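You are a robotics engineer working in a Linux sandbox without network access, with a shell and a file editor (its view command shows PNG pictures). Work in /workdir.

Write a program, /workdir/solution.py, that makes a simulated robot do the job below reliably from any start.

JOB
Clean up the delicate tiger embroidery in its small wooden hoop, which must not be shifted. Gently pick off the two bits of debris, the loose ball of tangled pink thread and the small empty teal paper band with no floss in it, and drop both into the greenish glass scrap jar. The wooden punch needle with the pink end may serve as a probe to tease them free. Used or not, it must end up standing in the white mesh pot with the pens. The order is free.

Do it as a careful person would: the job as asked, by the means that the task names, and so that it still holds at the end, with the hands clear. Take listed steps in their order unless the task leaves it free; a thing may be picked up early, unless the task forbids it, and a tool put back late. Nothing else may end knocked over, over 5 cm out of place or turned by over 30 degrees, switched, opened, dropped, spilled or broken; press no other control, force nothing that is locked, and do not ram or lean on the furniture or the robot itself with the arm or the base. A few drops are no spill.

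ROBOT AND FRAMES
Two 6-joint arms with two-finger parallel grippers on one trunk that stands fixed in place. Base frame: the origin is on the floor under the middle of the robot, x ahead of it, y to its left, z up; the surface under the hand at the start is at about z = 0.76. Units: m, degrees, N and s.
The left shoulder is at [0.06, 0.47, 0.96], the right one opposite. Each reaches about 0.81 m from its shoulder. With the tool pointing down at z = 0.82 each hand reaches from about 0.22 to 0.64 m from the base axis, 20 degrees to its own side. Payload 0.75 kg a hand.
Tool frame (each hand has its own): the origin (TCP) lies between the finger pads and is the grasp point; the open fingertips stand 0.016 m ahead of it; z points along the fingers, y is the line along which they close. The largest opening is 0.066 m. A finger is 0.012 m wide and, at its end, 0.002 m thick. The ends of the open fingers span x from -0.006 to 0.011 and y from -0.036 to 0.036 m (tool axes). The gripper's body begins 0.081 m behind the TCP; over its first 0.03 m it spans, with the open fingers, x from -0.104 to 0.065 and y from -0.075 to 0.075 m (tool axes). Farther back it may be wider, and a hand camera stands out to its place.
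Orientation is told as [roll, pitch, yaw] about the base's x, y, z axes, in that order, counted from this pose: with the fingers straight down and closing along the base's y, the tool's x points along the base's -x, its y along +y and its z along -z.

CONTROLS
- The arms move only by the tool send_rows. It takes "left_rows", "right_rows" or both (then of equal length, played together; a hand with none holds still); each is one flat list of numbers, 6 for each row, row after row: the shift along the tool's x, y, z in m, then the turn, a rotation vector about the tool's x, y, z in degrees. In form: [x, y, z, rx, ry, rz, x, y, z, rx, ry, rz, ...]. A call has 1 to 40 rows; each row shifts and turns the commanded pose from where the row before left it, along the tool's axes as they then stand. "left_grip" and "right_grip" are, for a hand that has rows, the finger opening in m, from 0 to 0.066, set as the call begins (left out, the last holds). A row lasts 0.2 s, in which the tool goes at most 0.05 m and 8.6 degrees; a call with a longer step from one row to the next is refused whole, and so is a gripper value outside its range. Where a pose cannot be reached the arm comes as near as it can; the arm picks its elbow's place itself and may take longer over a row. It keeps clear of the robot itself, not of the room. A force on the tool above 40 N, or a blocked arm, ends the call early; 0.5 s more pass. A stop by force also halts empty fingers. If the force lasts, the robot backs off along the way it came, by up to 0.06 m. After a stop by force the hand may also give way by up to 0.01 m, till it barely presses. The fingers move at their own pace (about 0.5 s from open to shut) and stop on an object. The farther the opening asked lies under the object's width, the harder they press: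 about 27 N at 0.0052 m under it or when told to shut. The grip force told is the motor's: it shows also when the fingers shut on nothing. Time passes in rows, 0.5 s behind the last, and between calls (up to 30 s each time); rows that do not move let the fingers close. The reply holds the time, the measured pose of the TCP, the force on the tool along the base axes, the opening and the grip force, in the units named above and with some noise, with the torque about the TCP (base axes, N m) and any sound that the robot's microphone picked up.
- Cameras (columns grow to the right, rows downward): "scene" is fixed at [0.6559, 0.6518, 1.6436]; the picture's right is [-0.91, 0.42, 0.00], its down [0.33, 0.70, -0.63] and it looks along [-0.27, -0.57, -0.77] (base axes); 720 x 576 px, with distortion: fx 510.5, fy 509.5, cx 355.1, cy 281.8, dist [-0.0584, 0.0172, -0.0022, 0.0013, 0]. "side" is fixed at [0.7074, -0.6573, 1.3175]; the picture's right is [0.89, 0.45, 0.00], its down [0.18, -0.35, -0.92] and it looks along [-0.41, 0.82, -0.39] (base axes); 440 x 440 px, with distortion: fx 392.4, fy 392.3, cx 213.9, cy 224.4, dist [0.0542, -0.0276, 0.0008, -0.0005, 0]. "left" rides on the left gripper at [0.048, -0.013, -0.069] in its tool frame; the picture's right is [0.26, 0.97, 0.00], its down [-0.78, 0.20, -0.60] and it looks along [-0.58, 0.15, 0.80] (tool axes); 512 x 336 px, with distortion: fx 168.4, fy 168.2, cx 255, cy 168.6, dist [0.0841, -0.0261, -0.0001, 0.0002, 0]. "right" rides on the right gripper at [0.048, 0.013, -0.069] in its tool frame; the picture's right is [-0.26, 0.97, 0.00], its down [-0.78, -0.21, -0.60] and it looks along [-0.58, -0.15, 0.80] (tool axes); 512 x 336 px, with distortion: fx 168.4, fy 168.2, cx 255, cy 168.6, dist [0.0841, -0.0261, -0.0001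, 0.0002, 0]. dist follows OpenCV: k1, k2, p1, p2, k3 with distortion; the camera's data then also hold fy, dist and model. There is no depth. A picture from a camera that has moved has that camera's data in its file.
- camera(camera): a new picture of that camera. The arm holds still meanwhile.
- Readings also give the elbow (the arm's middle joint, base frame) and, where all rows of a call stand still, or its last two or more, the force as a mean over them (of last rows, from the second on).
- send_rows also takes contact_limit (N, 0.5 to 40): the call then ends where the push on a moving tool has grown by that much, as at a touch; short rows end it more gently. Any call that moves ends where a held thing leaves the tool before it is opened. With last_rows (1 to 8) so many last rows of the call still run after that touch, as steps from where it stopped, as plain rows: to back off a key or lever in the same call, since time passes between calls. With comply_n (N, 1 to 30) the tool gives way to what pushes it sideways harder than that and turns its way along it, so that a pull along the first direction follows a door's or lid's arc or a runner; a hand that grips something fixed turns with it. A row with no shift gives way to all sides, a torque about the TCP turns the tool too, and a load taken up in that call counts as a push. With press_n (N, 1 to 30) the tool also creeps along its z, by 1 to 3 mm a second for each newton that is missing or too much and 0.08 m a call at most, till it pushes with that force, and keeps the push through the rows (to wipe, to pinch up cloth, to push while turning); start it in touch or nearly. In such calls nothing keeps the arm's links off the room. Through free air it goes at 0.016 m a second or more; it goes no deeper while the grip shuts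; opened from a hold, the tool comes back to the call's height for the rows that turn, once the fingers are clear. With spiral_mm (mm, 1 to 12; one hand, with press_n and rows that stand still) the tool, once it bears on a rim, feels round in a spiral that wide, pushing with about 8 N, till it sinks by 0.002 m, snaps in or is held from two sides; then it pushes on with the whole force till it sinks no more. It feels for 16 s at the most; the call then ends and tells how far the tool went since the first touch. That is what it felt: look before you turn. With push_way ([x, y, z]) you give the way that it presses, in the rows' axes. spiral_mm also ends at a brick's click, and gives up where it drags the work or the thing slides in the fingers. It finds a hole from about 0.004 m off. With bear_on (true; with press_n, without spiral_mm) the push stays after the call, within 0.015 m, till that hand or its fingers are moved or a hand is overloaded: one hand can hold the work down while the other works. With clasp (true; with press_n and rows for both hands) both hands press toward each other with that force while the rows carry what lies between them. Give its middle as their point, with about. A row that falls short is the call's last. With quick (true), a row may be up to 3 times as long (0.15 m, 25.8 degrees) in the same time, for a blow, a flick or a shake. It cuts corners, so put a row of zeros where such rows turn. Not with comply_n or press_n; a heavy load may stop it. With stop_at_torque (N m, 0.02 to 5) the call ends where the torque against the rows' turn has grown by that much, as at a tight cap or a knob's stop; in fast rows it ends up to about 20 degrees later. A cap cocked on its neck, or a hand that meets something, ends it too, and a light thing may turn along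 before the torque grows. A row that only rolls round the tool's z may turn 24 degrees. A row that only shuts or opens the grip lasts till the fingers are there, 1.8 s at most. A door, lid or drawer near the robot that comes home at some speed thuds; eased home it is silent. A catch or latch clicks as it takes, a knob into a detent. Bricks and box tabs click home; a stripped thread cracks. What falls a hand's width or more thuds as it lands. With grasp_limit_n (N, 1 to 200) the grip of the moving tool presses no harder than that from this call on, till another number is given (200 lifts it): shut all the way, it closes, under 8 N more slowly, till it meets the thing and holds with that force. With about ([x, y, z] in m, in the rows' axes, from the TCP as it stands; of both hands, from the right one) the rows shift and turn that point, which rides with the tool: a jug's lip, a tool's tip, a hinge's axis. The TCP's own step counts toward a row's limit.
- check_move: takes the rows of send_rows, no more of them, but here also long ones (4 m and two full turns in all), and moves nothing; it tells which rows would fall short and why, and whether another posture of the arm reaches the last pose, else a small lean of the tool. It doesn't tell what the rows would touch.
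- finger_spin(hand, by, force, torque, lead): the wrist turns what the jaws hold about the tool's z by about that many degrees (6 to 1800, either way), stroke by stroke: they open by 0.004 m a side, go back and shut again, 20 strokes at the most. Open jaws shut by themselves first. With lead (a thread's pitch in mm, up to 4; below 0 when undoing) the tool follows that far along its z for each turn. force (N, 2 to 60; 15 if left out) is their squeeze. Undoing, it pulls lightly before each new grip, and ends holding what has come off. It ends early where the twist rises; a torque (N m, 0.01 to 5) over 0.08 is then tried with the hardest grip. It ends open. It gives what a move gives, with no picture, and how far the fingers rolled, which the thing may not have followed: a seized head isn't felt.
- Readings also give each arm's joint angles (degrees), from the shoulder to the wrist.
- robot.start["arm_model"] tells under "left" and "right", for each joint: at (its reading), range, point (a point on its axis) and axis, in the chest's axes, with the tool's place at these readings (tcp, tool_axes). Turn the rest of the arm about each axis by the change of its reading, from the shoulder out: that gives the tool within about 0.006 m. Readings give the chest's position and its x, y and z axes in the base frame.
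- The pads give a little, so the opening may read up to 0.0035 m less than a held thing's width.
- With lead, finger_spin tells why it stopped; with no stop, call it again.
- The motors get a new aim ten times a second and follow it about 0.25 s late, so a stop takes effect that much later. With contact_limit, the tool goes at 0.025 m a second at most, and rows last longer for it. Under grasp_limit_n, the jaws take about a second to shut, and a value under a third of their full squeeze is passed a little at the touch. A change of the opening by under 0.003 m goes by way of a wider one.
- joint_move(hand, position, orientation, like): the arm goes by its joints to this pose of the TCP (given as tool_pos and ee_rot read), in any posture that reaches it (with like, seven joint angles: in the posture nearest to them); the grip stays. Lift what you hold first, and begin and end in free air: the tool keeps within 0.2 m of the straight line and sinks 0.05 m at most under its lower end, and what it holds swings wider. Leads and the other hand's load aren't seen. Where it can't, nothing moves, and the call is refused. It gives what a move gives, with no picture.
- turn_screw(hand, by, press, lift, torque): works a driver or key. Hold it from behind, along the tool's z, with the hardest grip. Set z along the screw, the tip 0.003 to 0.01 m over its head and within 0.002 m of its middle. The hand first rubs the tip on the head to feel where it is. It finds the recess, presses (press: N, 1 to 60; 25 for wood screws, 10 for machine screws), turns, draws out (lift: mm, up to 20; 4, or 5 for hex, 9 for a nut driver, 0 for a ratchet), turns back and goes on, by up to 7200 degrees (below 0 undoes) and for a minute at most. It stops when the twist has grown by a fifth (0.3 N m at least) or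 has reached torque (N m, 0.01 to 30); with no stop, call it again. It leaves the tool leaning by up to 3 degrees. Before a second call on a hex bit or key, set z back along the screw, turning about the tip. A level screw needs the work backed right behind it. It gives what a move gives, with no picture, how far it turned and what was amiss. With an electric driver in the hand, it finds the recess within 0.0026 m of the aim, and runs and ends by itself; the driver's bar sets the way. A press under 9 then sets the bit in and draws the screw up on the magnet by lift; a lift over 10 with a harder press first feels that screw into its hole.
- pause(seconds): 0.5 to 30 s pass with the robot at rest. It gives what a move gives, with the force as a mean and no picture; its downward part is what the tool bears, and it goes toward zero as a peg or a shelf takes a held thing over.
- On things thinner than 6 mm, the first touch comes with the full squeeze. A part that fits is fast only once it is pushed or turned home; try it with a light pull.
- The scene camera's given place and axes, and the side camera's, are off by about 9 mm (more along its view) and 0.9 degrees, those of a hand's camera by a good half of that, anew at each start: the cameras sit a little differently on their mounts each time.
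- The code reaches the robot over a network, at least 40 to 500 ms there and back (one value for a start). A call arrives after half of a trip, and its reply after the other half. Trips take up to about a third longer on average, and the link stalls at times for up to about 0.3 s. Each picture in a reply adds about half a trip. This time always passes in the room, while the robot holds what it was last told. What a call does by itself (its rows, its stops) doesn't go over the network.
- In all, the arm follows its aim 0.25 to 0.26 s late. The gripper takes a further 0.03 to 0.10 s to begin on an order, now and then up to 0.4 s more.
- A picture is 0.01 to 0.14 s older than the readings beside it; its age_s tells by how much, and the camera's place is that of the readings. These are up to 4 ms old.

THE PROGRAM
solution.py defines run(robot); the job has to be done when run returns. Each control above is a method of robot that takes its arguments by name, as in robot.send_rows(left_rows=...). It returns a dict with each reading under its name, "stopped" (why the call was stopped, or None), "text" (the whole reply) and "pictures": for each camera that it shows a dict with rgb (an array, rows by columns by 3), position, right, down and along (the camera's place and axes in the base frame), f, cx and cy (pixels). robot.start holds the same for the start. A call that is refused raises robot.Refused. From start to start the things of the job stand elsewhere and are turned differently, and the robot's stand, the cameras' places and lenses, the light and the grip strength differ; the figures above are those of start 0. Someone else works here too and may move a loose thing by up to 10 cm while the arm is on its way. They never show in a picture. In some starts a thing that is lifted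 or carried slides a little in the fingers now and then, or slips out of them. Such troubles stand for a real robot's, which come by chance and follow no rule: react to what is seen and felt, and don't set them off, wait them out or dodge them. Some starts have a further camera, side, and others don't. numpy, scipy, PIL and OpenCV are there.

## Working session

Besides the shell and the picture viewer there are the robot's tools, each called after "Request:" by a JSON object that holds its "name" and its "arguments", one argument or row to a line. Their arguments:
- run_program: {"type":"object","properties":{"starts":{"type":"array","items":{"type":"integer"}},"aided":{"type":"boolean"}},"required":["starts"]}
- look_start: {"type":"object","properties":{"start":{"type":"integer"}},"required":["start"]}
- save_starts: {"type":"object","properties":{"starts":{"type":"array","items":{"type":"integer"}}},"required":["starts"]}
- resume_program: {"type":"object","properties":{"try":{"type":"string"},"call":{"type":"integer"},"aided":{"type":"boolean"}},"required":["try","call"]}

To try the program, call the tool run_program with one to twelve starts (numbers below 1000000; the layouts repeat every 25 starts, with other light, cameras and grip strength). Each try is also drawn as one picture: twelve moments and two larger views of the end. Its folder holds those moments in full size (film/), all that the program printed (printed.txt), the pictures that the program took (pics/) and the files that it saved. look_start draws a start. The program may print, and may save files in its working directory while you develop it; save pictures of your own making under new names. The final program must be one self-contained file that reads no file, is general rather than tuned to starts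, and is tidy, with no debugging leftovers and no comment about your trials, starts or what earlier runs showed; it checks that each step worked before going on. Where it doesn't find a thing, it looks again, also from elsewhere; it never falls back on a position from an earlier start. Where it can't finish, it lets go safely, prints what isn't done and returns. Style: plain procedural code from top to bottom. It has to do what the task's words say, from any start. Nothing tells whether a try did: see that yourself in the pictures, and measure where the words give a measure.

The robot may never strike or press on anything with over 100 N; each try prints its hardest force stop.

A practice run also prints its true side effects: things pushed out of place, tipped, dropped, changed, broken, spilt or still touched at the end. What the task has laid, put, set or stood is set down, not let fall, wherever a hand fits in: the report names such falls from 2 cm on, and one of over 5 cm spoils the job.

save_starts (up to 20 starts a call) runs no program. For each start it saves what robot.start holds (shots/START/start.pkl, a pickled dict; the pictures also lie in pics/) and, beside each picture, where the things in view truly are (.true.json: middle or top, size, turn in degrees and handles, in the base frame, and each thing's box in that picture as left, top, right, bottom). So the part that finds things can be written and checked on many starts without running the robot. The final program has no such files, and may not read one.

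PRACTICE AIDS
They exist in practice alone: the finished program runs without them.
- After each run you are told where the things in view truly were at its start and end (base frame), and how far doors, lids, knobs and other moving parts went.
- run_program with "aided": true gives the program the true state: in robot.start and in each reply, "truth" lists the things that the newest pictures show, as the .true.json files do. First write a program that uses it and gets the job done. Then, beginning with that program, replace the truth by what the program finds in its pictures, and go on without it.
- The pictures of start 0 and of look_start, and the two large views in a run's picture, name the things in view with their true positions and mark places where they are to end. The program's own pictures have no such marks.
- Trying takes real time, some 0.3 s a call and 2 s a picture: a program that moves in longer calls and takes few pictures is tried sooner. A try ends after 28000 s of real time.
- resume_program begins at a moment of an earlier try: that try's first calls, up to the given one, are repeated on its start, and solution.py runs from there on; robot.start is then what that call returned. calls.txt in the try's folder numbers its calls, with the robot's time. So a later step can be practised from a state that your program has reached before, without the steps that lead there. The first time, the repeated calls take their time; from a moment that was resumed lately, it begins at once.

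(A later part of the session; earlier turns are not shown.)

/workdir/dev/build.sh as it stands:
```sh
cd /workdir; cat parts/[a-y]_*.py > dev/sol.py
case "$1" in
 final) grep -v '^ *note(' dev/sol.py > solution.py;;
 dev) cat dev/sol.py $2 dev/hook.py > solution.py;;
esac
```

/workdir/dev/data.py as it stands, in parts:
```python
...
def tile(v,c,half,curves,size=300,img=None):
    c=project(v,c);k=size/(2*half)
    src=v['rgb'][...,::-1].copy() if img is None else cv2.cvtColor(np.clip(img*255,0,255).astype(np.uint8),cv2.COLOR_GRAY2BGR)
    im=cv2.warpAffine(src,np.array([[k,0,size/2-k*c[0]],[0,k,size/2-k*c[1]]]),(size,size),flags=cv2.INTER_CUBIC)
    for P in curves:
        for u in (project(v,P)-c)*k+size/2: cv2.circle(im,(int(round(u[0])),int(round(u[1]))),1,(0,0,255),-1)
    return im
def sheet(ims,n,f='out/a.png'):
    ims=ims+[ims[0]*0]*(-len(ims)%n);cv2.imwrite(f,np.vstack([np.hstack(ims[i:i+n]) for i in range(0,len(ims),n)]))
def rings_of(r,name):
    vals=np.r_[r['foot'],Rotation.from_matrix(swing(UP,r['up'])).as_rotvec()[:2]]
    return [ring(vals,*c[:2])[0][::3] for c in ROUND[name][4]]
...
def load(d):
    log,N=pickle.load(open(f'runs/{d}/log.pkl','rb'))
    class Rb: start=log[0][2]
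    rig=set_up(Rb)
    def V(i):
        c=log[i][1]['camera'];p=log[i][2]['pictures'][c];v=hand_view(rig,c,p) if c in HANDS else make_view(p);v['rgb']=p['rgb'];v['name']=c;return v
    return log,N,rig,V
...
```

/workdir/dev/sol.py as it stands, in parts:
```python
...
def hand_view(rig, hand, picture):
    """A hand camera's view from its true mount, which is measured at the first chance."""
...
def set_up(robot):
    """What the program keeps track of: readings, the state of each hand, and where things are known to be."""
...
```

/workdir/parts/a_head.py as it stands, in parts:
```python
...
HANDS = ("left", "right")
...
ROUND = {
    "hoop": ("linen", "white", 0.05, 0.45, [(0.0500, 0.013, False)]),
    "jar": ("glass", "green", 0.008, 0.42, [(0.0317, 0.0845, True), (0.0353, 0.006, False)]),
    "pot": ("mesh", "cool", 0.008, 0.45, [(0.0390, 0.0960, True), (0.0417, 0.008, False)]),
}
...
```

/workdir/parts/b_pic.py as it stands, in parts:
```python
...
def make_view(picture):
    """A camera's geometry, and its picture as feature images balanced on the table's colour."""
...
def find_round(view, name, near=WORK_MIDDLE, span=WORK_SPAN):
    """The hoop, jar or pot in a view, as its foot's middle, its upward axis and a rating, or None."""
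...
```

Request:
{"name": "run_program", "arguments": {
  "starts": [100,203,306,409,512,615,718,821],
  "aided": false
}}

```text
start 100: the program ran to its end; ended at 1018 s after 398 calls; force stops 0; side effects: none; picture: runs/048_start100/film.png
truly, at the start (base frame, m): thread tangle middle [0.654, 0.37, 0.781], turned 67.0 degrees; scrap jar middle [0.425, 0.175, 0.803], turned 156.0 degrees; empty skein band middle [0.646, 0.33, 0.775], turned -90.0 degrees; punch needle middle [0.414, 0.02, 0.769], turned -90.0 degrees; pen pot middle [0.35, -0.1, 0.809], turned -90.0 degrees; tiger embroidery hoop middle [0.664, 0.352, 0.767], turned -90.0 degrees; pen middle [0.343, -0.09, 0.823], turned 71.0 degrees; pen middle [0.35, -0.107, 0.823], turned -109.0 degrees; thread tangle middle [0.427, 0.158, 0.772], turned 156.0 degrees; thread tangle middle [0.409, 0.182, 0.772], turned 156.0 degrees; practice hoop middle [0.59, -0.048, 0.765], turned -70.0 degrees; floss cone middle [0.565, -0.22, 0.824], turned -90.0 degrees
truly, at the end (base frame, m): thread tangle middle [0.437, 0.192, 0.776], turned 147.0 degrees; scrap jar middle [0.425, 0.175, 0.803], turned 156.0 degrees; empty skein band middle [0.426, 0.175, 0.775], turned -180.0 degrees; punch needle middle [0.415, 0.02, 0.769], turned -89.0 degrees; pen pot middle [0.35, -0.1, 0.809], turned -90.0 degrees; tiger embroidery hoop middle [0.664, 0.352, 0.767], turned -90.0 degrees; winder crank middle [0.534, -0.43, 0.823], turned to 0.0 degrees (shut 0.0, open 360.0); winder chuck middle [0.565, -0.33, 0.806], turned to 0.0 degrees (shut 0.0, open 360.0); thread tangle middle [0.409, 0.182, 0.772], turned 154.0 degrees; floss cone middle [0.565, -0.22, 0.824], turned -90.0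 degrees; thread tangle middle [0.427, 0.158, 0.772], turned 157.0 degrees; parked thread middle [0.642, 0.396, 0.773]; pen middle [0.35, -0.107, 0.823], turned -109.0 degrees; parked thread middle [0.645, 0.399, 0.773]; linen cloth middle [0.636, 0.384, 0.764]; pen middle [0.343, -0.09, 0.823], turned 71.0 degrees
truly, parts that move: winder crank turns from 0 (shut) to 360 (open) degrees: 0 at the start, 0 to 0 on the way, 0 at the end; winder chuck turns from 0 (shut) to 360 (open) degrees: 0 at the start, 0 to 0 on the way, 0 at the end; hoop thumb screw turns from -360 (shut) to 360 (open) degrees: -0 at the start, -0 to -0 on the way, 0 at the end; practice hoop screw turns from -360 (shut) to 0 (open) degrees: 0 at the start, 0 to 0 on the way, 0 at the end
Not done: the punch needle does not stand in the pen pot.

start 203: the program ran to its end; ended at 380 s after 210 calls; force stops 0; side effects: none; picture: runs/048_start203/film.png
truly, at the start (base frame, m): thread tangle middle [0.654, 0.37, 0.781], turned 67.0 degrees; scrap jar middle [0.367, 0.117, 0.803], turned -32.0 degrees; empty skein band middle [0.646, 0.329, 0.775], turned -90.0 degrees; punch needle middle [0.414, 0.02, 0.769], turned -90.0 degrees; pen pot middle [0.35, -0.1, 0.809], turned -90.0 degrees; tiger embroidery hoop middle [0.664, 0.351, 0.767], turned -90.0 degrees; pen middle [0.343, -0.09, 0.823], turned 71.0 degrees; pen middle [0.35, -0.107, 0.823], turned -109.0 degrees; thread tangle middle [0.382, 0.108, 0.772], turned -32.0 degrees; thread tangle middle [0.367, 0.134, 0.772], turned -32.0 degrees; floss cone middle [0.565, -0.22, 0.824], turned -90.0 degrees; practice hoop middle [0.59, -0.048, 0.765], turned -70.0 degrees
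truly, at the end (base frame, m): thread tangle middle [0.352, 0.105, 0.775], turned -175.0 degrees; scrap jar middle [0.367, 0.117, 0.803], turned -32.0 degrees; empty skein band middle [0.373, 0.115, 0.781], turned -121.0 degrees; punch needle middle [0.37, -0.111, 0.827], turned -104.0 degrees; pen pot middle [0.35, -0.1, 0.809], turned -90.0 degrees; tiger embroidery hoop middle [0.664, 0.351, 0.767], turned -90.0 degrees; winder crank middle [0.534, -0.43, 0.823], turned to 0.0 degrees (shut 0.0, open 360.0); winder chuck middle [0.565, -0.33, 0.806], turned to 0.0 degrees (shut 0.0, open 360.0); floss cone middle [0.565, -0.22, 0.824], turned -90.0 degrees; pen middle [0.35, -0.107, 0.823], turned -109.0 degrees; linen cloth middle [0.636, 0.384, 0.764]; thread tangle middle [0.367, 0.134, 0.772], turned -32.0 degrees; pen middle [0.343, -0.09, 0.823], turned 71.0 degrees
truly, parts that move: winder crank turns from 0 (shut) to 360 (open) degrees: 0 at the start, 0 to 0 on the way, 0 at the end; winder chuck turns from 0 (shut) to 360 (open) degrees: 0 at the start, 0 to 0 on the way, 0 at the end; hoop thumb screw turns from -360 (shut) to 360 (open) degrees: -0 at the start, -0 to -0 on the way, -0 at the end; practice hoop screw turns from -360 (shut) to 0 (open) degrees: 0 at the start, 0 to 0 on the way, 0 at the end
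Done.

start 306: the program ran to its end; ended at 284 s after 139 calls; force stops 0; side effects: none; picture: runs/048_start306/film.png
truly, at the start (base frame, m): thread tangle middle [0.654, 0.37, 0.781], turned 67.0 degrees; scrap jar middle [0.306, 0.171, 0.803], turned 68.0 degrees; empty skein band middle [0.646, 0.329, 0.775], turned -90.0 degrees; punch needle middle [0.414, 0.02, 0.769], turned -90.0 degrees; pen pot middle [0.35, -0.1, 0.809], turned -90.0 degrees; tiger embroidery hoop middle [0.664, 0.351, 0.767], turned -90.0 degrees; pen middle [0.343, -0.09, 0.823], turned 71.0 degrees; pen middle [0.35, -0.107, 0.823], turned -109.0 degrees; thread tangle middle [0.289, 0.169, 0.772], turned 68.0 degrees; thread tangle middle [0.312, 0.187, 0.772], turned 68.0 degrees; practice hoop middle [0.59, -0.048, 0.765], turned -70.0 degrees; floss cone middle [0.565, -0.22, 0.824], turned -90.0 degrees
truly, at the end (base frame, m): thread tangle middle [0.654, 0.37, 0.781], turned 67.0 degrees; scrap jar middle [0.306, 0.171, 0.803], turned 68.0 degrees; empty skein band middle [0.646, 0.329, 0.775], turned -90.0 degrees; punch needle middle [0.414, 0.02, 0.769], turned -90.0 degrees; pen pot middle [0.35, -0.1, 0.809], turned -90.0 degrees; tiger embroidery hoop middle [0.664, 0.351, 0.767], turned -90.0 degrees; winder crank middle [0.534, -0.43, 0.823], turned to 0.0 degrees (shut 0.0, open 360.0); winder chuck middle [0.565, -0.33, 0.806], turned to 0.0 degrees (shut 0.0, open 360.0); thread tangle middle [0.312, 0.187, 0.772], turned 68.0 degrees; thread tangle middle [0.289, 0.169, 0.772], turned 68.0 degrees; floss cone middle [0.565, -0.22, 0.824], turned -90.0 degrees; pen middle [0.35, -0.107, 0.823], turned -109.0 degrees; parked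 thread middle [0.645, 0.398, 0.773]; linen cloth middle [0.636, 0.384, 0.764]; pen middle [0.343, -0.09, 0.823], turned 71.0 degrees
truly, parts that move: winder crank turns from 0 (shut) to 360 (open) degrees: 0 at the start, 0 to 0 on the way, 0 at the end; winder chuck turns from 0 (shut) to 360 (open) degrees: 0 at the start, 0 to 0 on the way, 0 at the end; hoop thumb screw turns from -360 (shut) to 360 (open) degrees: -0 at the start, -0 to -0 on the way, -0 at the end
Not done: the thread tangle is not in the scrap jar; the paper band is not in the scrap jar; the punch needle does not stand in the pen pot.

start 409: the program ran to its end; ended at 335 s after 221 calls; force stops 0; side effects: none; picture: runs/048_start409/film.png
truly, at the start (base frame, m): thread tangle middle [0.654, 0.37, 0.781], turned 67.0 degrees; scrap jar middle [0.394, 0.164, 0.803], turned 82.0 degrees; empty skein band middle [0.646, 0.33, 0.775], turned -90.0 degrees; punch needle middle [0.414, 0.02, 0.769], turned -90.0 degrees; pen pot middle [0.35, -0.1, 0.809], turned -90.0 degrees; tiger embroidery hoop middle [0.664, 0.352, 0.767], turned -90.0 degrees; pen middle [0.343, -0.09, 0.823], turned 71.0 degrees; pen middle [0.35, -0.107, 0.823], turned -109.0 degrees; thread tangle middle [0.378, 0.158, 0.772], turned 82.0 degrees; thread tangle middle [0.396, 0.181, 0.772], turned 82.0 degrees; floss cone middle [0.565, -0.22, 0.824], turned -90.0 degrees; practice hoop middle [0.59, -0.048, 0.765], turned -70.0 degrees
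truly, at the end (base frame, m): thread tangle middle [0.412, 0.156, 0.775], turned 85.0 degrees; scrap jar middle [0.394, 0.164, 0.803], turned 82.0 degrees; empty skein band middle [0.395, 0.155, 0.77], turned -122.0 degrees; punch needle middle [0.37, -0.112, 0.827], turned -110.0 degrees; pen pot middle [0.35, -0.1, 0.809], turned -90.0 degrees; tiger embroidery hoop middle [0.664, 0.352, 0.767], turned -90.0 degrees; winder crank middle [0.534, -0.43, 0.823], turned to 0.0 degrees (shut 0.0, open 360.0); winder chuck middle [0.565, -0.33, 0.806], turned to 0.0 degrees (shut 0.0, open 360.0); thread tangle middle [0.396, 0.181, 0.772], turned 82.0 degrees; floss cone middle [0.565, -0.22, 0.824], turned -90.0 degrees; thread tangle middle [0.378, 0.158, 0.772], turned 82.0 degrees; pen middle [0.35, -0.107, 0.823], turned -109.0 degrees; parked thread middle [0.645, 0.399, 0.773]; pen middle [0.343, -0.09, 0.823], turned 71.0 degrees; linen cloth middle [0.636, 0.384, 0.764]
truly, parts that move: winder crank turns from 0 (shut) to 360 (open) degrees: 0 at the start, 0 to 0 on the way, 0 at the end; winder chuck turns from 0 (shut) to 360 (open) degrees: 0 at the start, 0 to 0 on the way, 0 at the end; hoop thumb screw turns from -360 (shut) to 360 (open) degrees: -0 at the start, -0 to -0 on the way, -0 at the end; practice hoop screw turns from -360 (shut) to 0 (open) degrees: 0 at the start, 0 to 0 on the way, 0 at the end
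Done.

start 512: the program ran to its end; ended at 379 s after 199 calls; force stops 0; side effects: none; picture: runs/048_start512/film.png
truly, at the start (base frame, m): thread tangle middle [0.654, 0.37, 0.781], turned 67.0 degrees; scrap jar middle [0.336, 0.198, 0.803], turned -56.0 degrees; empty skein band middle [0.646, 0.33, 0.775], turned -90.0 degrees; punch needle middle [0.414, 0.02, 0.769], turned -90.0 degrees; pen pot middle [0.35, -0.1, 0.809], turned -90.0 degrees; tiger embroidery hoop middle [0.664, 0.352, 0.767], turned -90.0 degrees; pen middle [0.343, -0.09, 0.823], turned 71.0 degrees; pen middle [0.35, -0.107, 0.823], turned -109.0 degrees; thread tangle middle [0.346, 0.184, 0.772], turned -56.0 degrees; thread tangle middle [0.343, 0.213, 0.772], turned -56.0 degrees; practice hoop middle [0.59, -0.048, 0.765], turned -70.0 degrees; floss cone middle [0.565, -0.22, 0.824], turned -90.0 degrees
truly, at the end (base frame, m): thread tangle middle [0.321, 0.201, 0.772], turned -135.0 degrees; scrap jar middle [0.336, 0.198, 0.803], turned -56.0 degrees; empty skein band middle [0.34, 0.194, 0.781], turned -132.0 degrees; punch needle middle [0.371, -0.11, 0.827], turned -98.0 degrees; pen pot middle [0.35, -0.1, 0.809], turned -90.0 degrees; tiger embroidery hoop middle [0.664, 0.352, 0.767], turned -90.0 degrees; winder crank middle [0.534, -0.43, 0.823], turned to 0.0 degrees (shut 0.0, open 360.0); winder chuck middle [0.565, -0.33, 0.806], turned to 0.0 degrees (shut 0.0, open 360.0); thread tangle middle [0.344, 0.214, 0.772], turned -54.0 degrees; thread tangle middle [0.346, 0.183, 0.772], turned -58.0 degrees; floss cone middle [0.565, -0.22, 0.824], turned -90.0 degrees; pen middle [0.35, -0.107, 0.823], turned -109.0 degrees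; pen middle [0.343, -0.09, 0.823], turned 71.0 degrees; linen cloth middle [0.636, 0.384, 0.764]
truly, parts that move: winder crank turns from 0 (shut) to 360 (open) degrees: 0 at the start, 0 to 0 on the way, 0 at the end; winder chuck turns from 0 (shut) to 360 (open) degrees: 0 at the start, 0 to 0 on the way, 0 at the end; hoop thumb screw turns from -360 (shut) to 360 (open) degrees: -0 at the start, -0 to -0 on the way, -0 at the end; practice hoop screw turns from -360 (shut) to 0 (open) degrees: 0 at the start, 0 to 0 on the way, 0 at the end
Done.

start 615: the program ran to its end; ended at 333 s after 208 calls; force stops 0; side effects: none; picture: runs/048_start615/film.png
truly, at the start (base frame, m): thread tangle middle [0.654, 0.37, 0.781], turned 67.0 degrees; scrap jar middle [0.428, 0.284, 0.803], turned -120.0 degrees; empty skein band middle [0.646, 0.329, 0.775], turned -90.0 degrees; punch needle middle [0.414, 0.02, 0.769], turned -90.0 degrees; pen pot middle [0.35, -0.1, 0.809], turned -90.0 degrees; tiger embroidery hoop middle [0.664, 0.351, 0.767], turned -90.0 degrees; pen middle [0.343, -0.09, 0.823], turned 71.0 degrees; pen middle [0.35, -0.107, 0.823], turned -109.0 degrees; floss cone middle [0.565, -0.22, 0.824], turned -90.0 degrees; practice hoop middle [0.59, -0.048, 0.765], turned -70.0 degrees; thread tangle middle [0.42, 0.269, 0.772], turned -120.0 degrees; thread tangle middle [0.445, 0.284, 0.772], turned -120.0 degrees
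truly, at the end (base frame, m): thread tangle middle [0.422, 0.304, 0.776], turned -27.0 degrees; scrap jar middle [0.428, 0.284, 0.803], turned -120.0 degrees; empty skein band middle [0.427, 0.283, 0.782], turned -133.0 degrees; punch needle middle [0.371, -0.112, 0.827], turned -118.0 degrees; pen pot middle [0.35, -0.1, 0.809], turned -90.0 degrees; tiger embroidery hoop middle [0.664, 0.351, 0.767], turned -90.0 degrees; winder crank middle [0.534, -0.43, 0.823], turned to 0.0 degrees (shut 0.0, open 360.0); thread tangle middle [0.445, 0.284, 0.772], turned -120.0 degrees; winder chuck middle [0.565, -0.33, 0.806], turned to 0.0 degrees (shut 0.0, open 360.0); floss cone middle [0.565, -0.22, 0.824], turned -90.0 degrees; pen middle [0.35, -0.107, 0.823], turned -109.0 degrees; linen cloth middle [0.636, 0.384, 0.764]; pen middle [0.343, -0.09, 0.823], turned 71.0 degrees
truly, parts that move: winder crank turns from 0 (shut) to 360 (open) degrees: 0 at the start, 0 to 0 on the way, 0 at the end; winder chuck turns from 0 (shut) to 360 (open) degrees: 0 at the start, 0 to 0 on the way, 0 at the end; hoop thumb screw turns from -360 (shut) to 360 (open) degrees: -0 at the start, -0 to -0 on the way, -0 at the end; practice hoop screw turns from -360 (shut) to 0 (open) degrees: 0 at the start, 0 to 0 on the way, 0 at the end
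Done.

start 718: the program ran to its end; ended at 384 s after 230 calls; force stops 0; side effects: none; picture: runs/048_start718/film.png
truly, at the start (base frame, m): thread tangle middle [0.654, 0.37, 0.781], turned 67.0 degrees; scrap jar middle [0.344, 0.211, 0.803], turned -110.0 degrees; empty skein band middle [0.646, 0.33, 0.775], turned -90.0 degrees; punch needle middle [0.414, 0.02, 0.769], turned -90.0 degrees; pen pot middle [0.35, -0.1, 0.809], turned -90.0 degrees; tiger embroidery hoop middle [0.664, 0.352, 0.767], turned -90.0 degrees; pen middle [0.343, -0.09, 0.823], turned 71.0 degrees; pen middle [0.35, -0.107, 0.823], turned -109.0 degrees; thread tangle middle [0.338, 0.195, 0.772], turned -110.0 degrees; thread tangle middle [0.361, 0.214, 0.772], turned -110.0 degrees; practice hoop middle [0.59, -0.048, 0.765], turned -70.0 degrees; floss cone middle [0.565, -0.22, 0.824], turned -90.0 degrees
truly, at the end (base frame, m): thread tangle middle [0.326, 0.222, 0.777], turned 59.0 degrees; scrap jar middle [0.344, 0.211, 0.803], turned -110.0 degrees; empty skein band middle [0.34, 0.217, 0.775], turned -133.0 degrees; punch needle middle [0.37, -0.109, 0.827], turned -106.0 degrees; pen pot middle [0.35, -0.1, 0.809], turned -90.0 degrees; tiger embroidery hoop middle [0.664, 0.351, 0.767], turned -90.0 degrees; winder crank middle [0.534, -0.43, 0.823], turned to 0.0 degrees (shut 0.0, open 360.0); winder chuck middle [0.565, -0.33, 0.806], turned to 0.0 degrees (shut 0.0, open 360.0); thread tangle middle [0.363, 0.214, 0.772], turned -107.0 degrees; thread tangle middle [0.338, 0.195, 0.772], turned -111.0 degrees; parked thread middle [0.604, 0.368, 0.771]; floss cone middle [0.565, -0.22, 0.824], turned -90.0 degrees; pen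 middle [0.35, -0.107, 0.823], turned -109.0 degrees; parked thread middle [0.638, 0.388, 0.776]; pen middle [0.343, -0.09, 0.823], turned 71.0 degrees; linen cloth middle [0.636, 0.384, 0.764]
truly, parts that move: winder crank turns from 0 (shut) to 360 (open) degrees: 0 at the start, 0 to 0 on the way, 0 at the end; winder chuck turns from 0 (shut) to 360 (open) degrees: 0 at the start, 0 to 0 on the way, 0 at the end; hoop thumb screw turns from -360 (shut) to 360 (open) degrees: -0 at the start, -0 to -0 on the way, 0 at the end; practice hoop screw turns from -360 (shut) to 0 (open) degrees: 0 at the start, 0 to 0 on the way, 0 at the end
Done.

start 821: the program ran to its end; ended at 393 s after 218 calls; force stops 0; side effects: none; picture: runs/048_start821/film.png
truly, at the start (base frame, m): thread tangle middle [0.654, 0.32, 0.781], turned 67.0 degrees; scrap jar middle [0.396, 0.175, 0.803], turned -12.0 degrees; empty skein band middle [0.646, 0.279, 0.775], turned -90.0 degrees; punch needle middle [0.414, -0.03, 0.769], turned -90.0 degrees; pen pot middle [0.35, -0.15, 0.809], turned -90.0 degrees; tiger embroidery hoop middle [0.664, 0.301, 0.767], turned -90.0 degrees; pen middle [0.343, -0.14, 0.823], turned 71.0 degrees; pen middle [0.35, -0.157, 0.823], turned -109.0 degrees; thread tangle middle [0.413, 0.171, 0.772], turned -12.0 degrees; thread tangle middle [0.391, 0.191, 0.772], turned -12.0 degrees; practice hoop middle [0.59, -0.098, 0.765], turned -70.0 degrees; floss cone middle [0.565, -0.27, 0.824], turned -90.0 degrees
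truly, at the end (base frame, m): thread tangle middle [0.381, 0.16, 0.776], turned 165.0 degrees; scrap jar middle [0.396, 0.175, 0.803], turned -12.0 degrees; empty skein band middle [0.395, 0.175, 0.775], turned -174.0 degrees; punch needle middle [0.372, -0.16, 0.828], turned -135.0 degrees; pen pot middle [0.35, -0.15, 0.809], turned -90.0 degrees; tiger embroidery hoop middle [0.664, 0.301, 0.767], turned -90.0 degrees; winder crank middle [0.534, -0.48, 0.823], turned to 0.0 degrees (shut 0.0, open 360.0); winder chuck middle [0.565, -0.38, 0.806], turned to 0.0 degrees (shut 0.0, open 360.0); pen middle [0.35, -0.157, 0.823], turned -109.0 degrees; floss cone middle [0.565, -0.27, 0.824], turned -90.0 degrees; pen middle [0.343, -0.14, 0.823], turned 71.0 degrees; thread tangle middle [0.39, 0.192, 0.772], turned -11.0 degrees; thread tangle middle [0.414, 0.171, 0.772], turned -12.0 degrees; parked thread middle [0.645, 0.348, 0.773]; linen cloth middle [0.636, 0.334, 0.764]
truly, parts that move: winder crank turns from 0 (shut) to 360 (open) degrees: 0 at the start, 0 to 0 on the way, 0 at the end; winder chuck turns from 0 (shut) to 360 (open) degrees: 0 at the start, 0 to 0 on the way, 0 at the end; hoop thumb screw turns from -360 (shut) to 360 (open) degrees: -0 at the start, -0 to -0 on the way, -0 at the end; practice hoop screw turns from -360 (shut) to 0 (open) degrees: 0 at the start, 0 to 0 on the way, 0 at the end
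Done.
```

View /workdir/runs/048_start306/film.png

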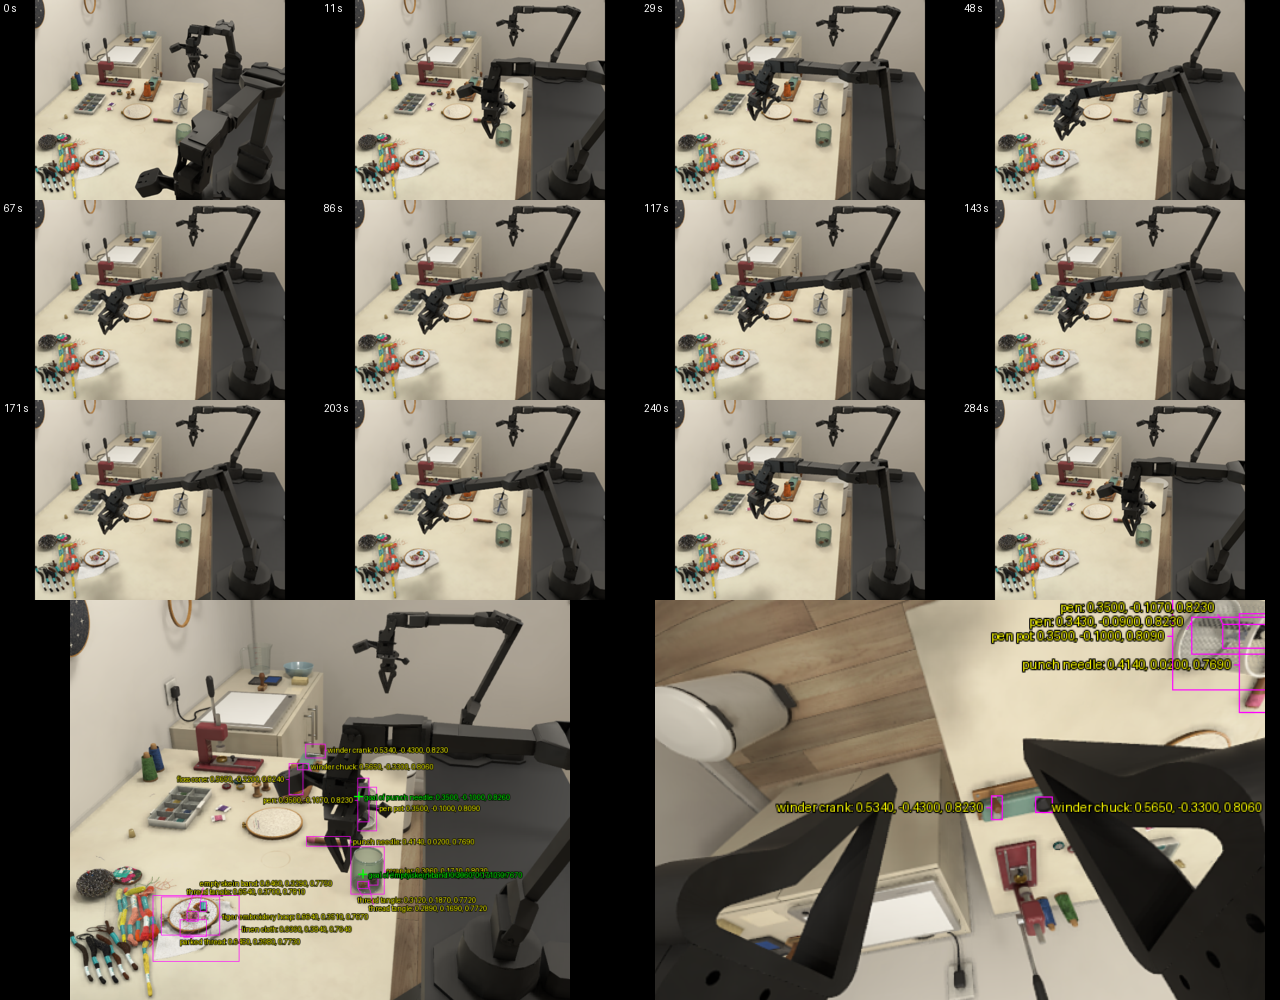

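```bash
cd /workdir; ls runs/048_start306 runs/048_start306/pics | head -40 | tr '\n' ' '; ls runs/048_start100/pics | wc -l; head -c 700 runs/048_start306/pics/$(ls runs/048_start306/pics | grep json | sed -n 6p)
```

```text
runs/048_start306: calls.txt film film.png pics printed.txt solution.py  runs/048_start306/pics: 000_left.json 000_left.png 000_right.json 000_right.png 000_scene.json 000_scene.png 000_side.json 000_side.png 004_scene.json 004_scene.png 005_scene.json 005_scene.png 006_scene.json 006_scene.png 007_side.json 007_side.png 010_left.json 010_left.png 014_left.json 014_left.png 016_scene.json 016_scene.png 017_side.json 017_side.png 021_left.json 021_left.png 028_left.json 028_left.png 034_left.json 034_left.png 041_left.json 288
{"position": [0.2326, 1.1501, 1.5302], "right": [-0.9828, -0.1849, 0.0], "down": [-0.0905, 0.4811, -0.872], "along": [0.1612, -0.8569, -0.4896], "f": 740.4, "cx": 355.1, "cy": 281.8, "fy": 738.9, "dist": [-0.0584, 0.0172, -0.0022, 0.0013, 0], "model": "radial", "age_s": 0.095}
```

```bash
cd /workdir; head -50 runs/048_start306/calls.txt | tr '\n' ';'; echo; cat > dev/pic.py <<'E'
from data import *
import os
from PIL import Image
def pic(d,f):
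    j=json.load(open(f'runs/{d}/pics/{f}.json')); j['rgb']=np.array(Image.open(f'runs/{d}/pics/{f}.png').convert('RGB')); return j
def pics(d): return sorted(os.path.basename(f)[:-4] for f in glob.glob(f'runs/{d}/pics/*.png'))
E
cat > dev/t45.py <<'E'
from pic import *
d='048_start306'
for f in pics(d)[:14]:
    p=pic(d,f); v=make_view(p)
    print(f,np.round(p['position'],3),np.round(p['along'],2), [ (n,(lambda r:r and (r['foot'].round(3),round(r['rating'],2)))(find_round(v,n))) for n in ROUND] if 'scene' in f or 'side' in f else '')
ims=[cv2.resize(pic(d,f)['rgb'][...,::-1],(512,336)) for f in ('004_scene','007_side','010_left','014_left','021_left','028_left')]
sheet(ims,3)
E
python3 dev/t45.py
```

```text
1 5.2 s send_rows;2 10.0 s send_rows;3 10.4 s camera;4 11.4 s camera;5 12.8 s camera;6 14.7 s camera;7 18.9 s send_rows;8 19.3 s camera;9 22.9 s send_rows;10 29.0 s send_rows;11 29.4 s camera;12 32.8 s send_rows;13 35.9 s camera;14 36.5 s camera;15 41.5 s send_rows;16 43.4 s send_rows;17 43.9 s camera;18 45.8 s send_rows;19 47.3 s send_rows;20 51.4 s send_rows;21 53.3 s send_rows;22 53.7 s camera;23 55.6 s send_rows;24 57.0 s send_rows;25 61.1 s send_rows;26 62.8 s send_rows;27 63.2 s camera;28 65.2 s send_rows;29 66.5 s send_rows;30 70.5 s send_rows;31 72.3 s send_rows;32 72.7 s camera;33 74.6 s send_rows;34 75.9 s send_rows;35 80.0 s send_rows;36 81.8 s send_rows;37 82.2 s camera;38 84.1 s send_rows;39 85.4 s send_rows;40 89.2 s send_rows;41 91.0 s send_rows;42 91.3 s camera;43 93.2 s send_rows;44 94.5 s send_rows;45 98.6 s send_rows;46 100.3 s send_rows;47 100.7 s camera;48 102.6 s send_rows;49 103.9 s send_rows;50 107.8 s send_rows;
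000_left [0.189 0.778 1.103] [ 0.56  0.13 -0.82] 
000_right [ 0.242 -0.002  1.111] [ 0.57 -0.16 -0.8 ] 
000_scene [0.233 1.15  1.53 ] [ 0.16 -0.86 -0.49] [('hoop', (array([0.648, 0.38 , 0.758]), np.float64(0.99))), ('jar', (array([0.294, 0.195, 0.755]), np.float64(0.61))), ('pot', (array([ 0.338, -0.07 ,  0.76 ]), np.float64(0.81)))]
000_side [0.803 1.564 1.346] [-0.34 -0.9  -0.27] [('hoop', (array([0.663, 0.335, 0.749]), np.float64(0.96))), ('jar', (array([0.312, 0.163, 0.754]), np.float64(0.53))), ('pot', None)]
004_scene [0.233 1.15  1.53 ] [ 0.16 -0.86 -0.49] [('hoop', (array([0.648, 0.381, 0.758]), np.float64(1.0))), ('jar', (array([0.294, 0.207, 0.763]), np.float64(0.77))), ('pot', None)]
005_scene [0.233 1.15  1.53 ] [ 0.16 -0.86 -0.49] [('hoop', (array([0.648, 0.381, 0.758]), np.float64(0.99))), ('jar', (array([0.294, 0.206, 0.763]), np.float64(0.75))), ('pot', None)]
006_scene [0.233 1.15  1.53 ] [ 0.16 -0.86 -0.49] [('hoop', (array([0.648, 0.381, 0.758]), np.float64(0.98))), ('jar', (array([0.294, 0.207, 0.764]), np.float64(0.74))), ('pot', None)]
007_side [0.803 1.564 1.346] [-0.34 -0.9  -0.27] [('hoop', (array([0.663, 0.335, 0.749]), np.float64(0.94))), ('jar', (array([0.31 , 0.157, 0.752]), np.float64(0.54))), ('pot', None)]
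010_left [0.403 0.262 1.086] [ 0.57 -0.14 -0.81] 
014_left [0.469 0.367 1.07 ] [ 0.77 -0.01 -0.64] 
016_scene [0.233 1.15  1.53 ] [ 0.16 -0.86 -0.49] [('hoop', (array([0.648, 0.381, 0.758]), np.float64(0.99))), ('jar', (array([0.294, 0.208, 0.764]), np.float64(0.73))), ('pot', None)]
017_side [0.803 1.564 1.346] [-0.34 -0.9  -0.27] [('hoop', (array([0.663, 0.336, 0.749]), np.float64(0.94))), ('jar', (array([0.314, 0.163, 0.754]), np.float64(0.52))), ('pot', None)]
021_left [0.529 0.384 0.971] [ 0.81  0.03 -0.58] 
028_left [0.527 0.361 0.973] [ 0.85 -0.02 -0.53] 
```

View /workdir/out/a.png

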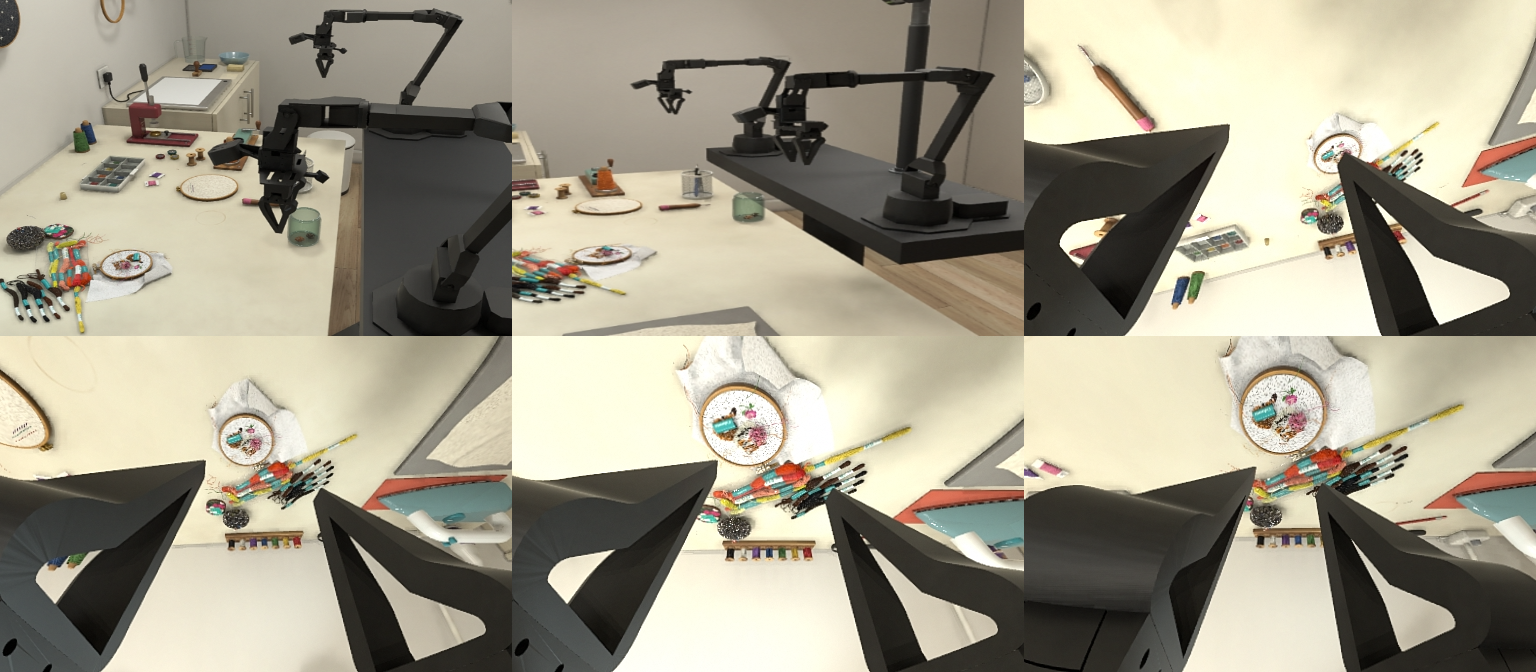

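```bash
cd /workdir; cat >> dev/pic.py <<'E'
def rig_of(d):
    """a rig with mounts, from a final run's pictures (start saved with save_starts)"""
    st=pickle.load(open('shots/%s/start.pkl'%d.split('start')[1],'rb'))
    class Rb: start=st
    rig=set_up(Rb); rig['known']={}
    def V(f):
        p=pic(d,f);c=f.split('_')[1];v=hand_view(rig,c,p) if c in HANDS else make_view(p);v['rgb']=p['rgb'];v['name']=c;return v
    return rig,V
E
pwd
```

```text
/workdir
```

Request:
{"name": "save_starts", "arguments": {
  "starts": [100,306]
}}

```text
shots/100: start.pkl, pics/000_scene.true.json, pics/000_right.true.json, pics/000_left.true.json, pics/000_side.true.json
shots/306: start.pkl, pics/000_scene.true.json, pics/000_right.true.json, pics/000_left.true.json, pics/000_side.true.json
```

View /workdir/runs/048_start100/film.png

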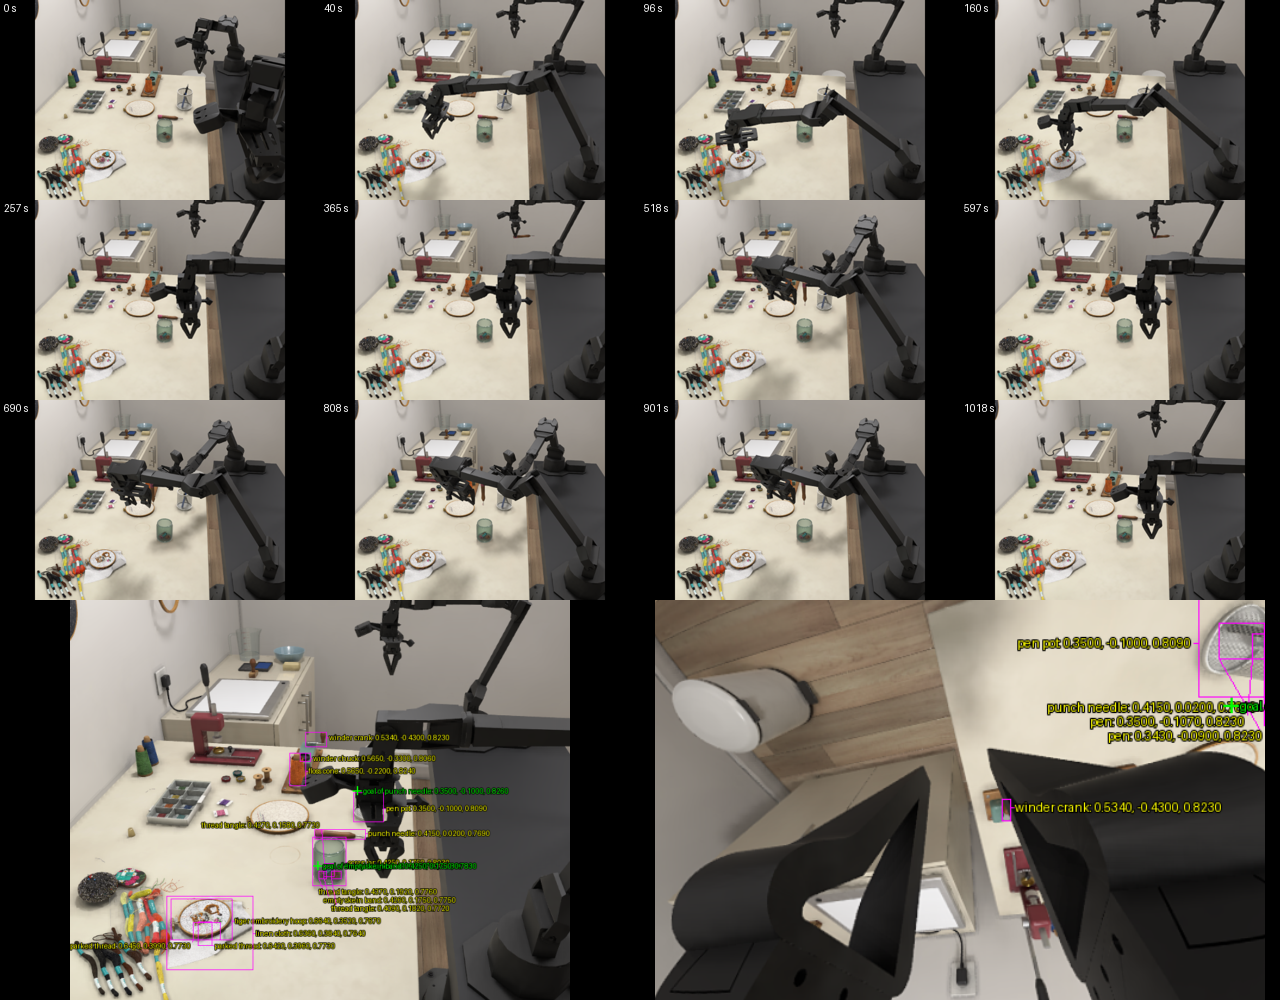

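```bash
cd /workdir; sh dev/build.sh; cat > dev/t45.py <<'E'
from pic import *
d='048_start306'; rig,V=rig_of(d)
print({h:rig['mount'][h] is not None for h in HANDS})
fmt=lambda r:r and (r['foot'].round(3),r['up'].round(2),round(float(r['rating']),2))
for f in ['010_left','014_left','021_left']+pics(d)[-8:]:
    v=V(f); print(f,v['place'].round(2),[(n,fmt(find_round(v,n))) for n in ('pot','jar')])
d='048_start100'; rig,V=rig_of(d)
print({h:rig['mount'][h] is not None for h in HANDS})
P=pics(d); print(P[:14])
i0=60
for f in P[50:80]:
    v=V(f); print(f,v['place'].round(2),fmt(find_round(v,'pot',np.array([.35,-.1,.76]),.15)))
E
python3 dev/t45.py
```

```text
{'left': True, 'right': True}
010_left [0.4  0.26 1.09] [('pot', None), ('jar', None)]
014_left [0.47 0.36 1.07] [('pot', (array([0.623, 0.337, 0.803]), array([-0.01, -0.  ,  1.  ]), 0.48)), ('jar', None)]
021_left [0.53 0.38 0.97] [('pot', None), ('jar', (array([0.821, 0.354, 0.749]), array([0.41, 0.07, 0.91]), 0.58))]
145_scene [0.23 1.15 1.53] [('pot', None), ('jar', (array([0.294, 0.208, 0.764]), array([ 0.  , -0.02,  1.  ]), 0.77))]
146_side [0.8  1.56 1.35] [('pot', None), ('jar', (array([0.312, 0.163, 0.754]), array([-0.  ,  0.01,  1.  ]), 0.49))]
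148_left [0.4  0.26 1.09] [('pot', None), ('jar', None)]
152_left [0.47 0.36 1.07] [('pot', None), ('jar', None)]
155_left [0.3  0.44 1.09] [('pot', None), ('jar', None)]
159_left [0.33 0.16 1.06] [('pot', None), ('jar', None)]
162_right [ 0.35 -0.17  1.08] [('pot', (array([0.649, 0.291, 0.779]), array([-0.07, -0.13,  0.99]), 0.47)), ('jar', (array([0.316, 0.166, 0.745]), array([-0.01,  0.03,  1.  ]), 0.67))]
166_left [0.47 0.33 1.01] [('pot', None), ('jar', (array([0.79 , 0.358, 0.754]), array([0.44, 0.06, 0.89]), 0.59))]
{'left': True, 'right': True}
['000_left', '000_right', '000_scene', '000_side', '004_scene', '005_scene', '006_scene', '007_side', '010_left', '012_scene', '013_side', '017_left', '025_left', '028_left']
208_left [0.53 0.29 1.03] (array([ 0.351, -0.104,  0.781]), array([-0.01,  0.03,  1.  ]), 0.49)
209_scene [0.32 1.09 1.52] (array([ 0.317, -0.088,  0.764]), array([0.01, 0.02, 1.  ]), 0.67)
210_side [0.95 1.04 1.29] (array([ 0.348, -0.075,  0.763]), array([ 0.02, -0.01,  1.  ]), 0.67)
215_left [0.36 0.16 1.04] None
217_left [0.3  0.33 1.04] (array([ 0.356, -0.102,  0.773]), array([-0.04,  0.03,  1.  ]), 0.57)
219_left [0.55 0.34 1.03] (array([ 0.351, -0.11 ,  0.777]), array([-0.05,  0.04,  1.  ]), 0.69)
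225_left [0.27 0.29 1.03] (array([ 0.352, -0.108,  0.769]), array([-0.01, -0.05,  1.  ]), 0.51)
228_left [0.53 0.3  1.03] (array([ 0.354, -0.116,  0.777]), array([-0.07,  0.08,  0.99]), 0.66)
229_scene [0.32 1.09 1.52] (array([ 0.317, -0.089,  0.764]), array([0.01, 0.01, 1.  ]), 0.66)
230_side [0.95 1.04 1.29] (array([ 0.346, -0.084,  0.76 ]), array([0.  , 0.01, 1.  ]), 0.65)
233_left [0.53 0.38 1.08] None
235_left [0.27 0.34 1.06] (array([ 0.359, -0.118,  0.767]), array([-0.07,  0.05,  1.  ]), 0.47)
236_scene [0.32 1.09 1.52] None
237_side [0.95 1.04 1.29] (array([ 0.346, -0.083,  0.76 ]), array([-0.,  0.,  1.]), 0.75)
241_left [0.41 0.17 1.04] None
244_left [0.54 0.34 1.03] (array([ 0.352, -0.113,  0.776]), array([-0.04,  0.05,  1.  ]), 0.66)
246_left [0.3  0.33 1.03] (array([ 0.355, -0.102,  0.771]), array([-0.03, -0.  ,  1.  ]), 0.48)
252_left [0.33 0.3  1.03] (array([ 0.355, -0.104,  0.77 ]), array([-0.03,  0.03,  1.  ]), 0.61)
254_left [0.54 0.33 1.03] (array([ 0.353, -0.108,  0.775]), array([-0.04,  0.03,  1.  ]), 0.72)
255_scene [0.32 1.09 1.52] (array([ 0.317, -0.084,  0.767]), array([0.  , 0.02, 1.  ]), 0.63)
256_side [0.95 1.04 1.29] (array([ 0.346, -0.082,  0.76 ]), array([ 0.02, -0.01,  1.  ]), 0.55)
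260_left [0.37 0.16 1.04] None
262_left [0.3  0.33 1.03] (array([ 0.355, -0.103,  0.769]), array([-0.02, -0.02,  1.  ]), 0.51)
265_left [0.55 0.34 1.03] (array([ 0.349, -0.114,  0.775]), array([-0.04,  0.04,  1.  ]), 0.7)
270_left [0.27 0.29 1.03] (array([ 0.354, -0.107,  0.77 ]), array([-0.02, -0.03,  1.  ]), 0.54)
273_left [0.53 0.3  1.03] (array([ 0.355, -0.115,  0.778]), array([-0.08,  0.07,  0.99]), 0.57)
274_scene [0.32 1.09 1.52] (array([ 0.317, -0.087,  0.765]), array([0.01, 0.01, 1.  ]), 0.65)
275_side [0.95 1.04 1.29] (array([ 0.348, -0.084,  0.759]), array([-0.03,  0.  ,  1.  ]), 0.59)
278_left [0.53 0.38 1.08] None
280_left [0.25 0.32 1.06] (array([ 0.352, -0.107,  0.771]), array([-0.02, -0.05,  1.  ]), 0.58)
```

```bash
cd /workdir; cat > dev/t45.py <<'E'
from pic import *
d='048_start100'; rig,V=rig_of(d)
ims=[]
for f in ['215_left','217_left','219_left','225_left','228_left','229_scene','230_side','233_left','235_left','252_left','254_left','255_scene']:
    v=V(f); p=np.array([.35,-.1,.87]); r=find_round(v,'pot',np.array([.35,-.1,.76]),.15)
    half=.17*v['focal'][0]/np.linalg.norm(p-v['place'])
    ims.append(tile(v,p,half,rings_of(r,'pot') if r else [],380))
sheet(ims,4)
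E
python3 dev/t45.py
```

```text
(no output)
```

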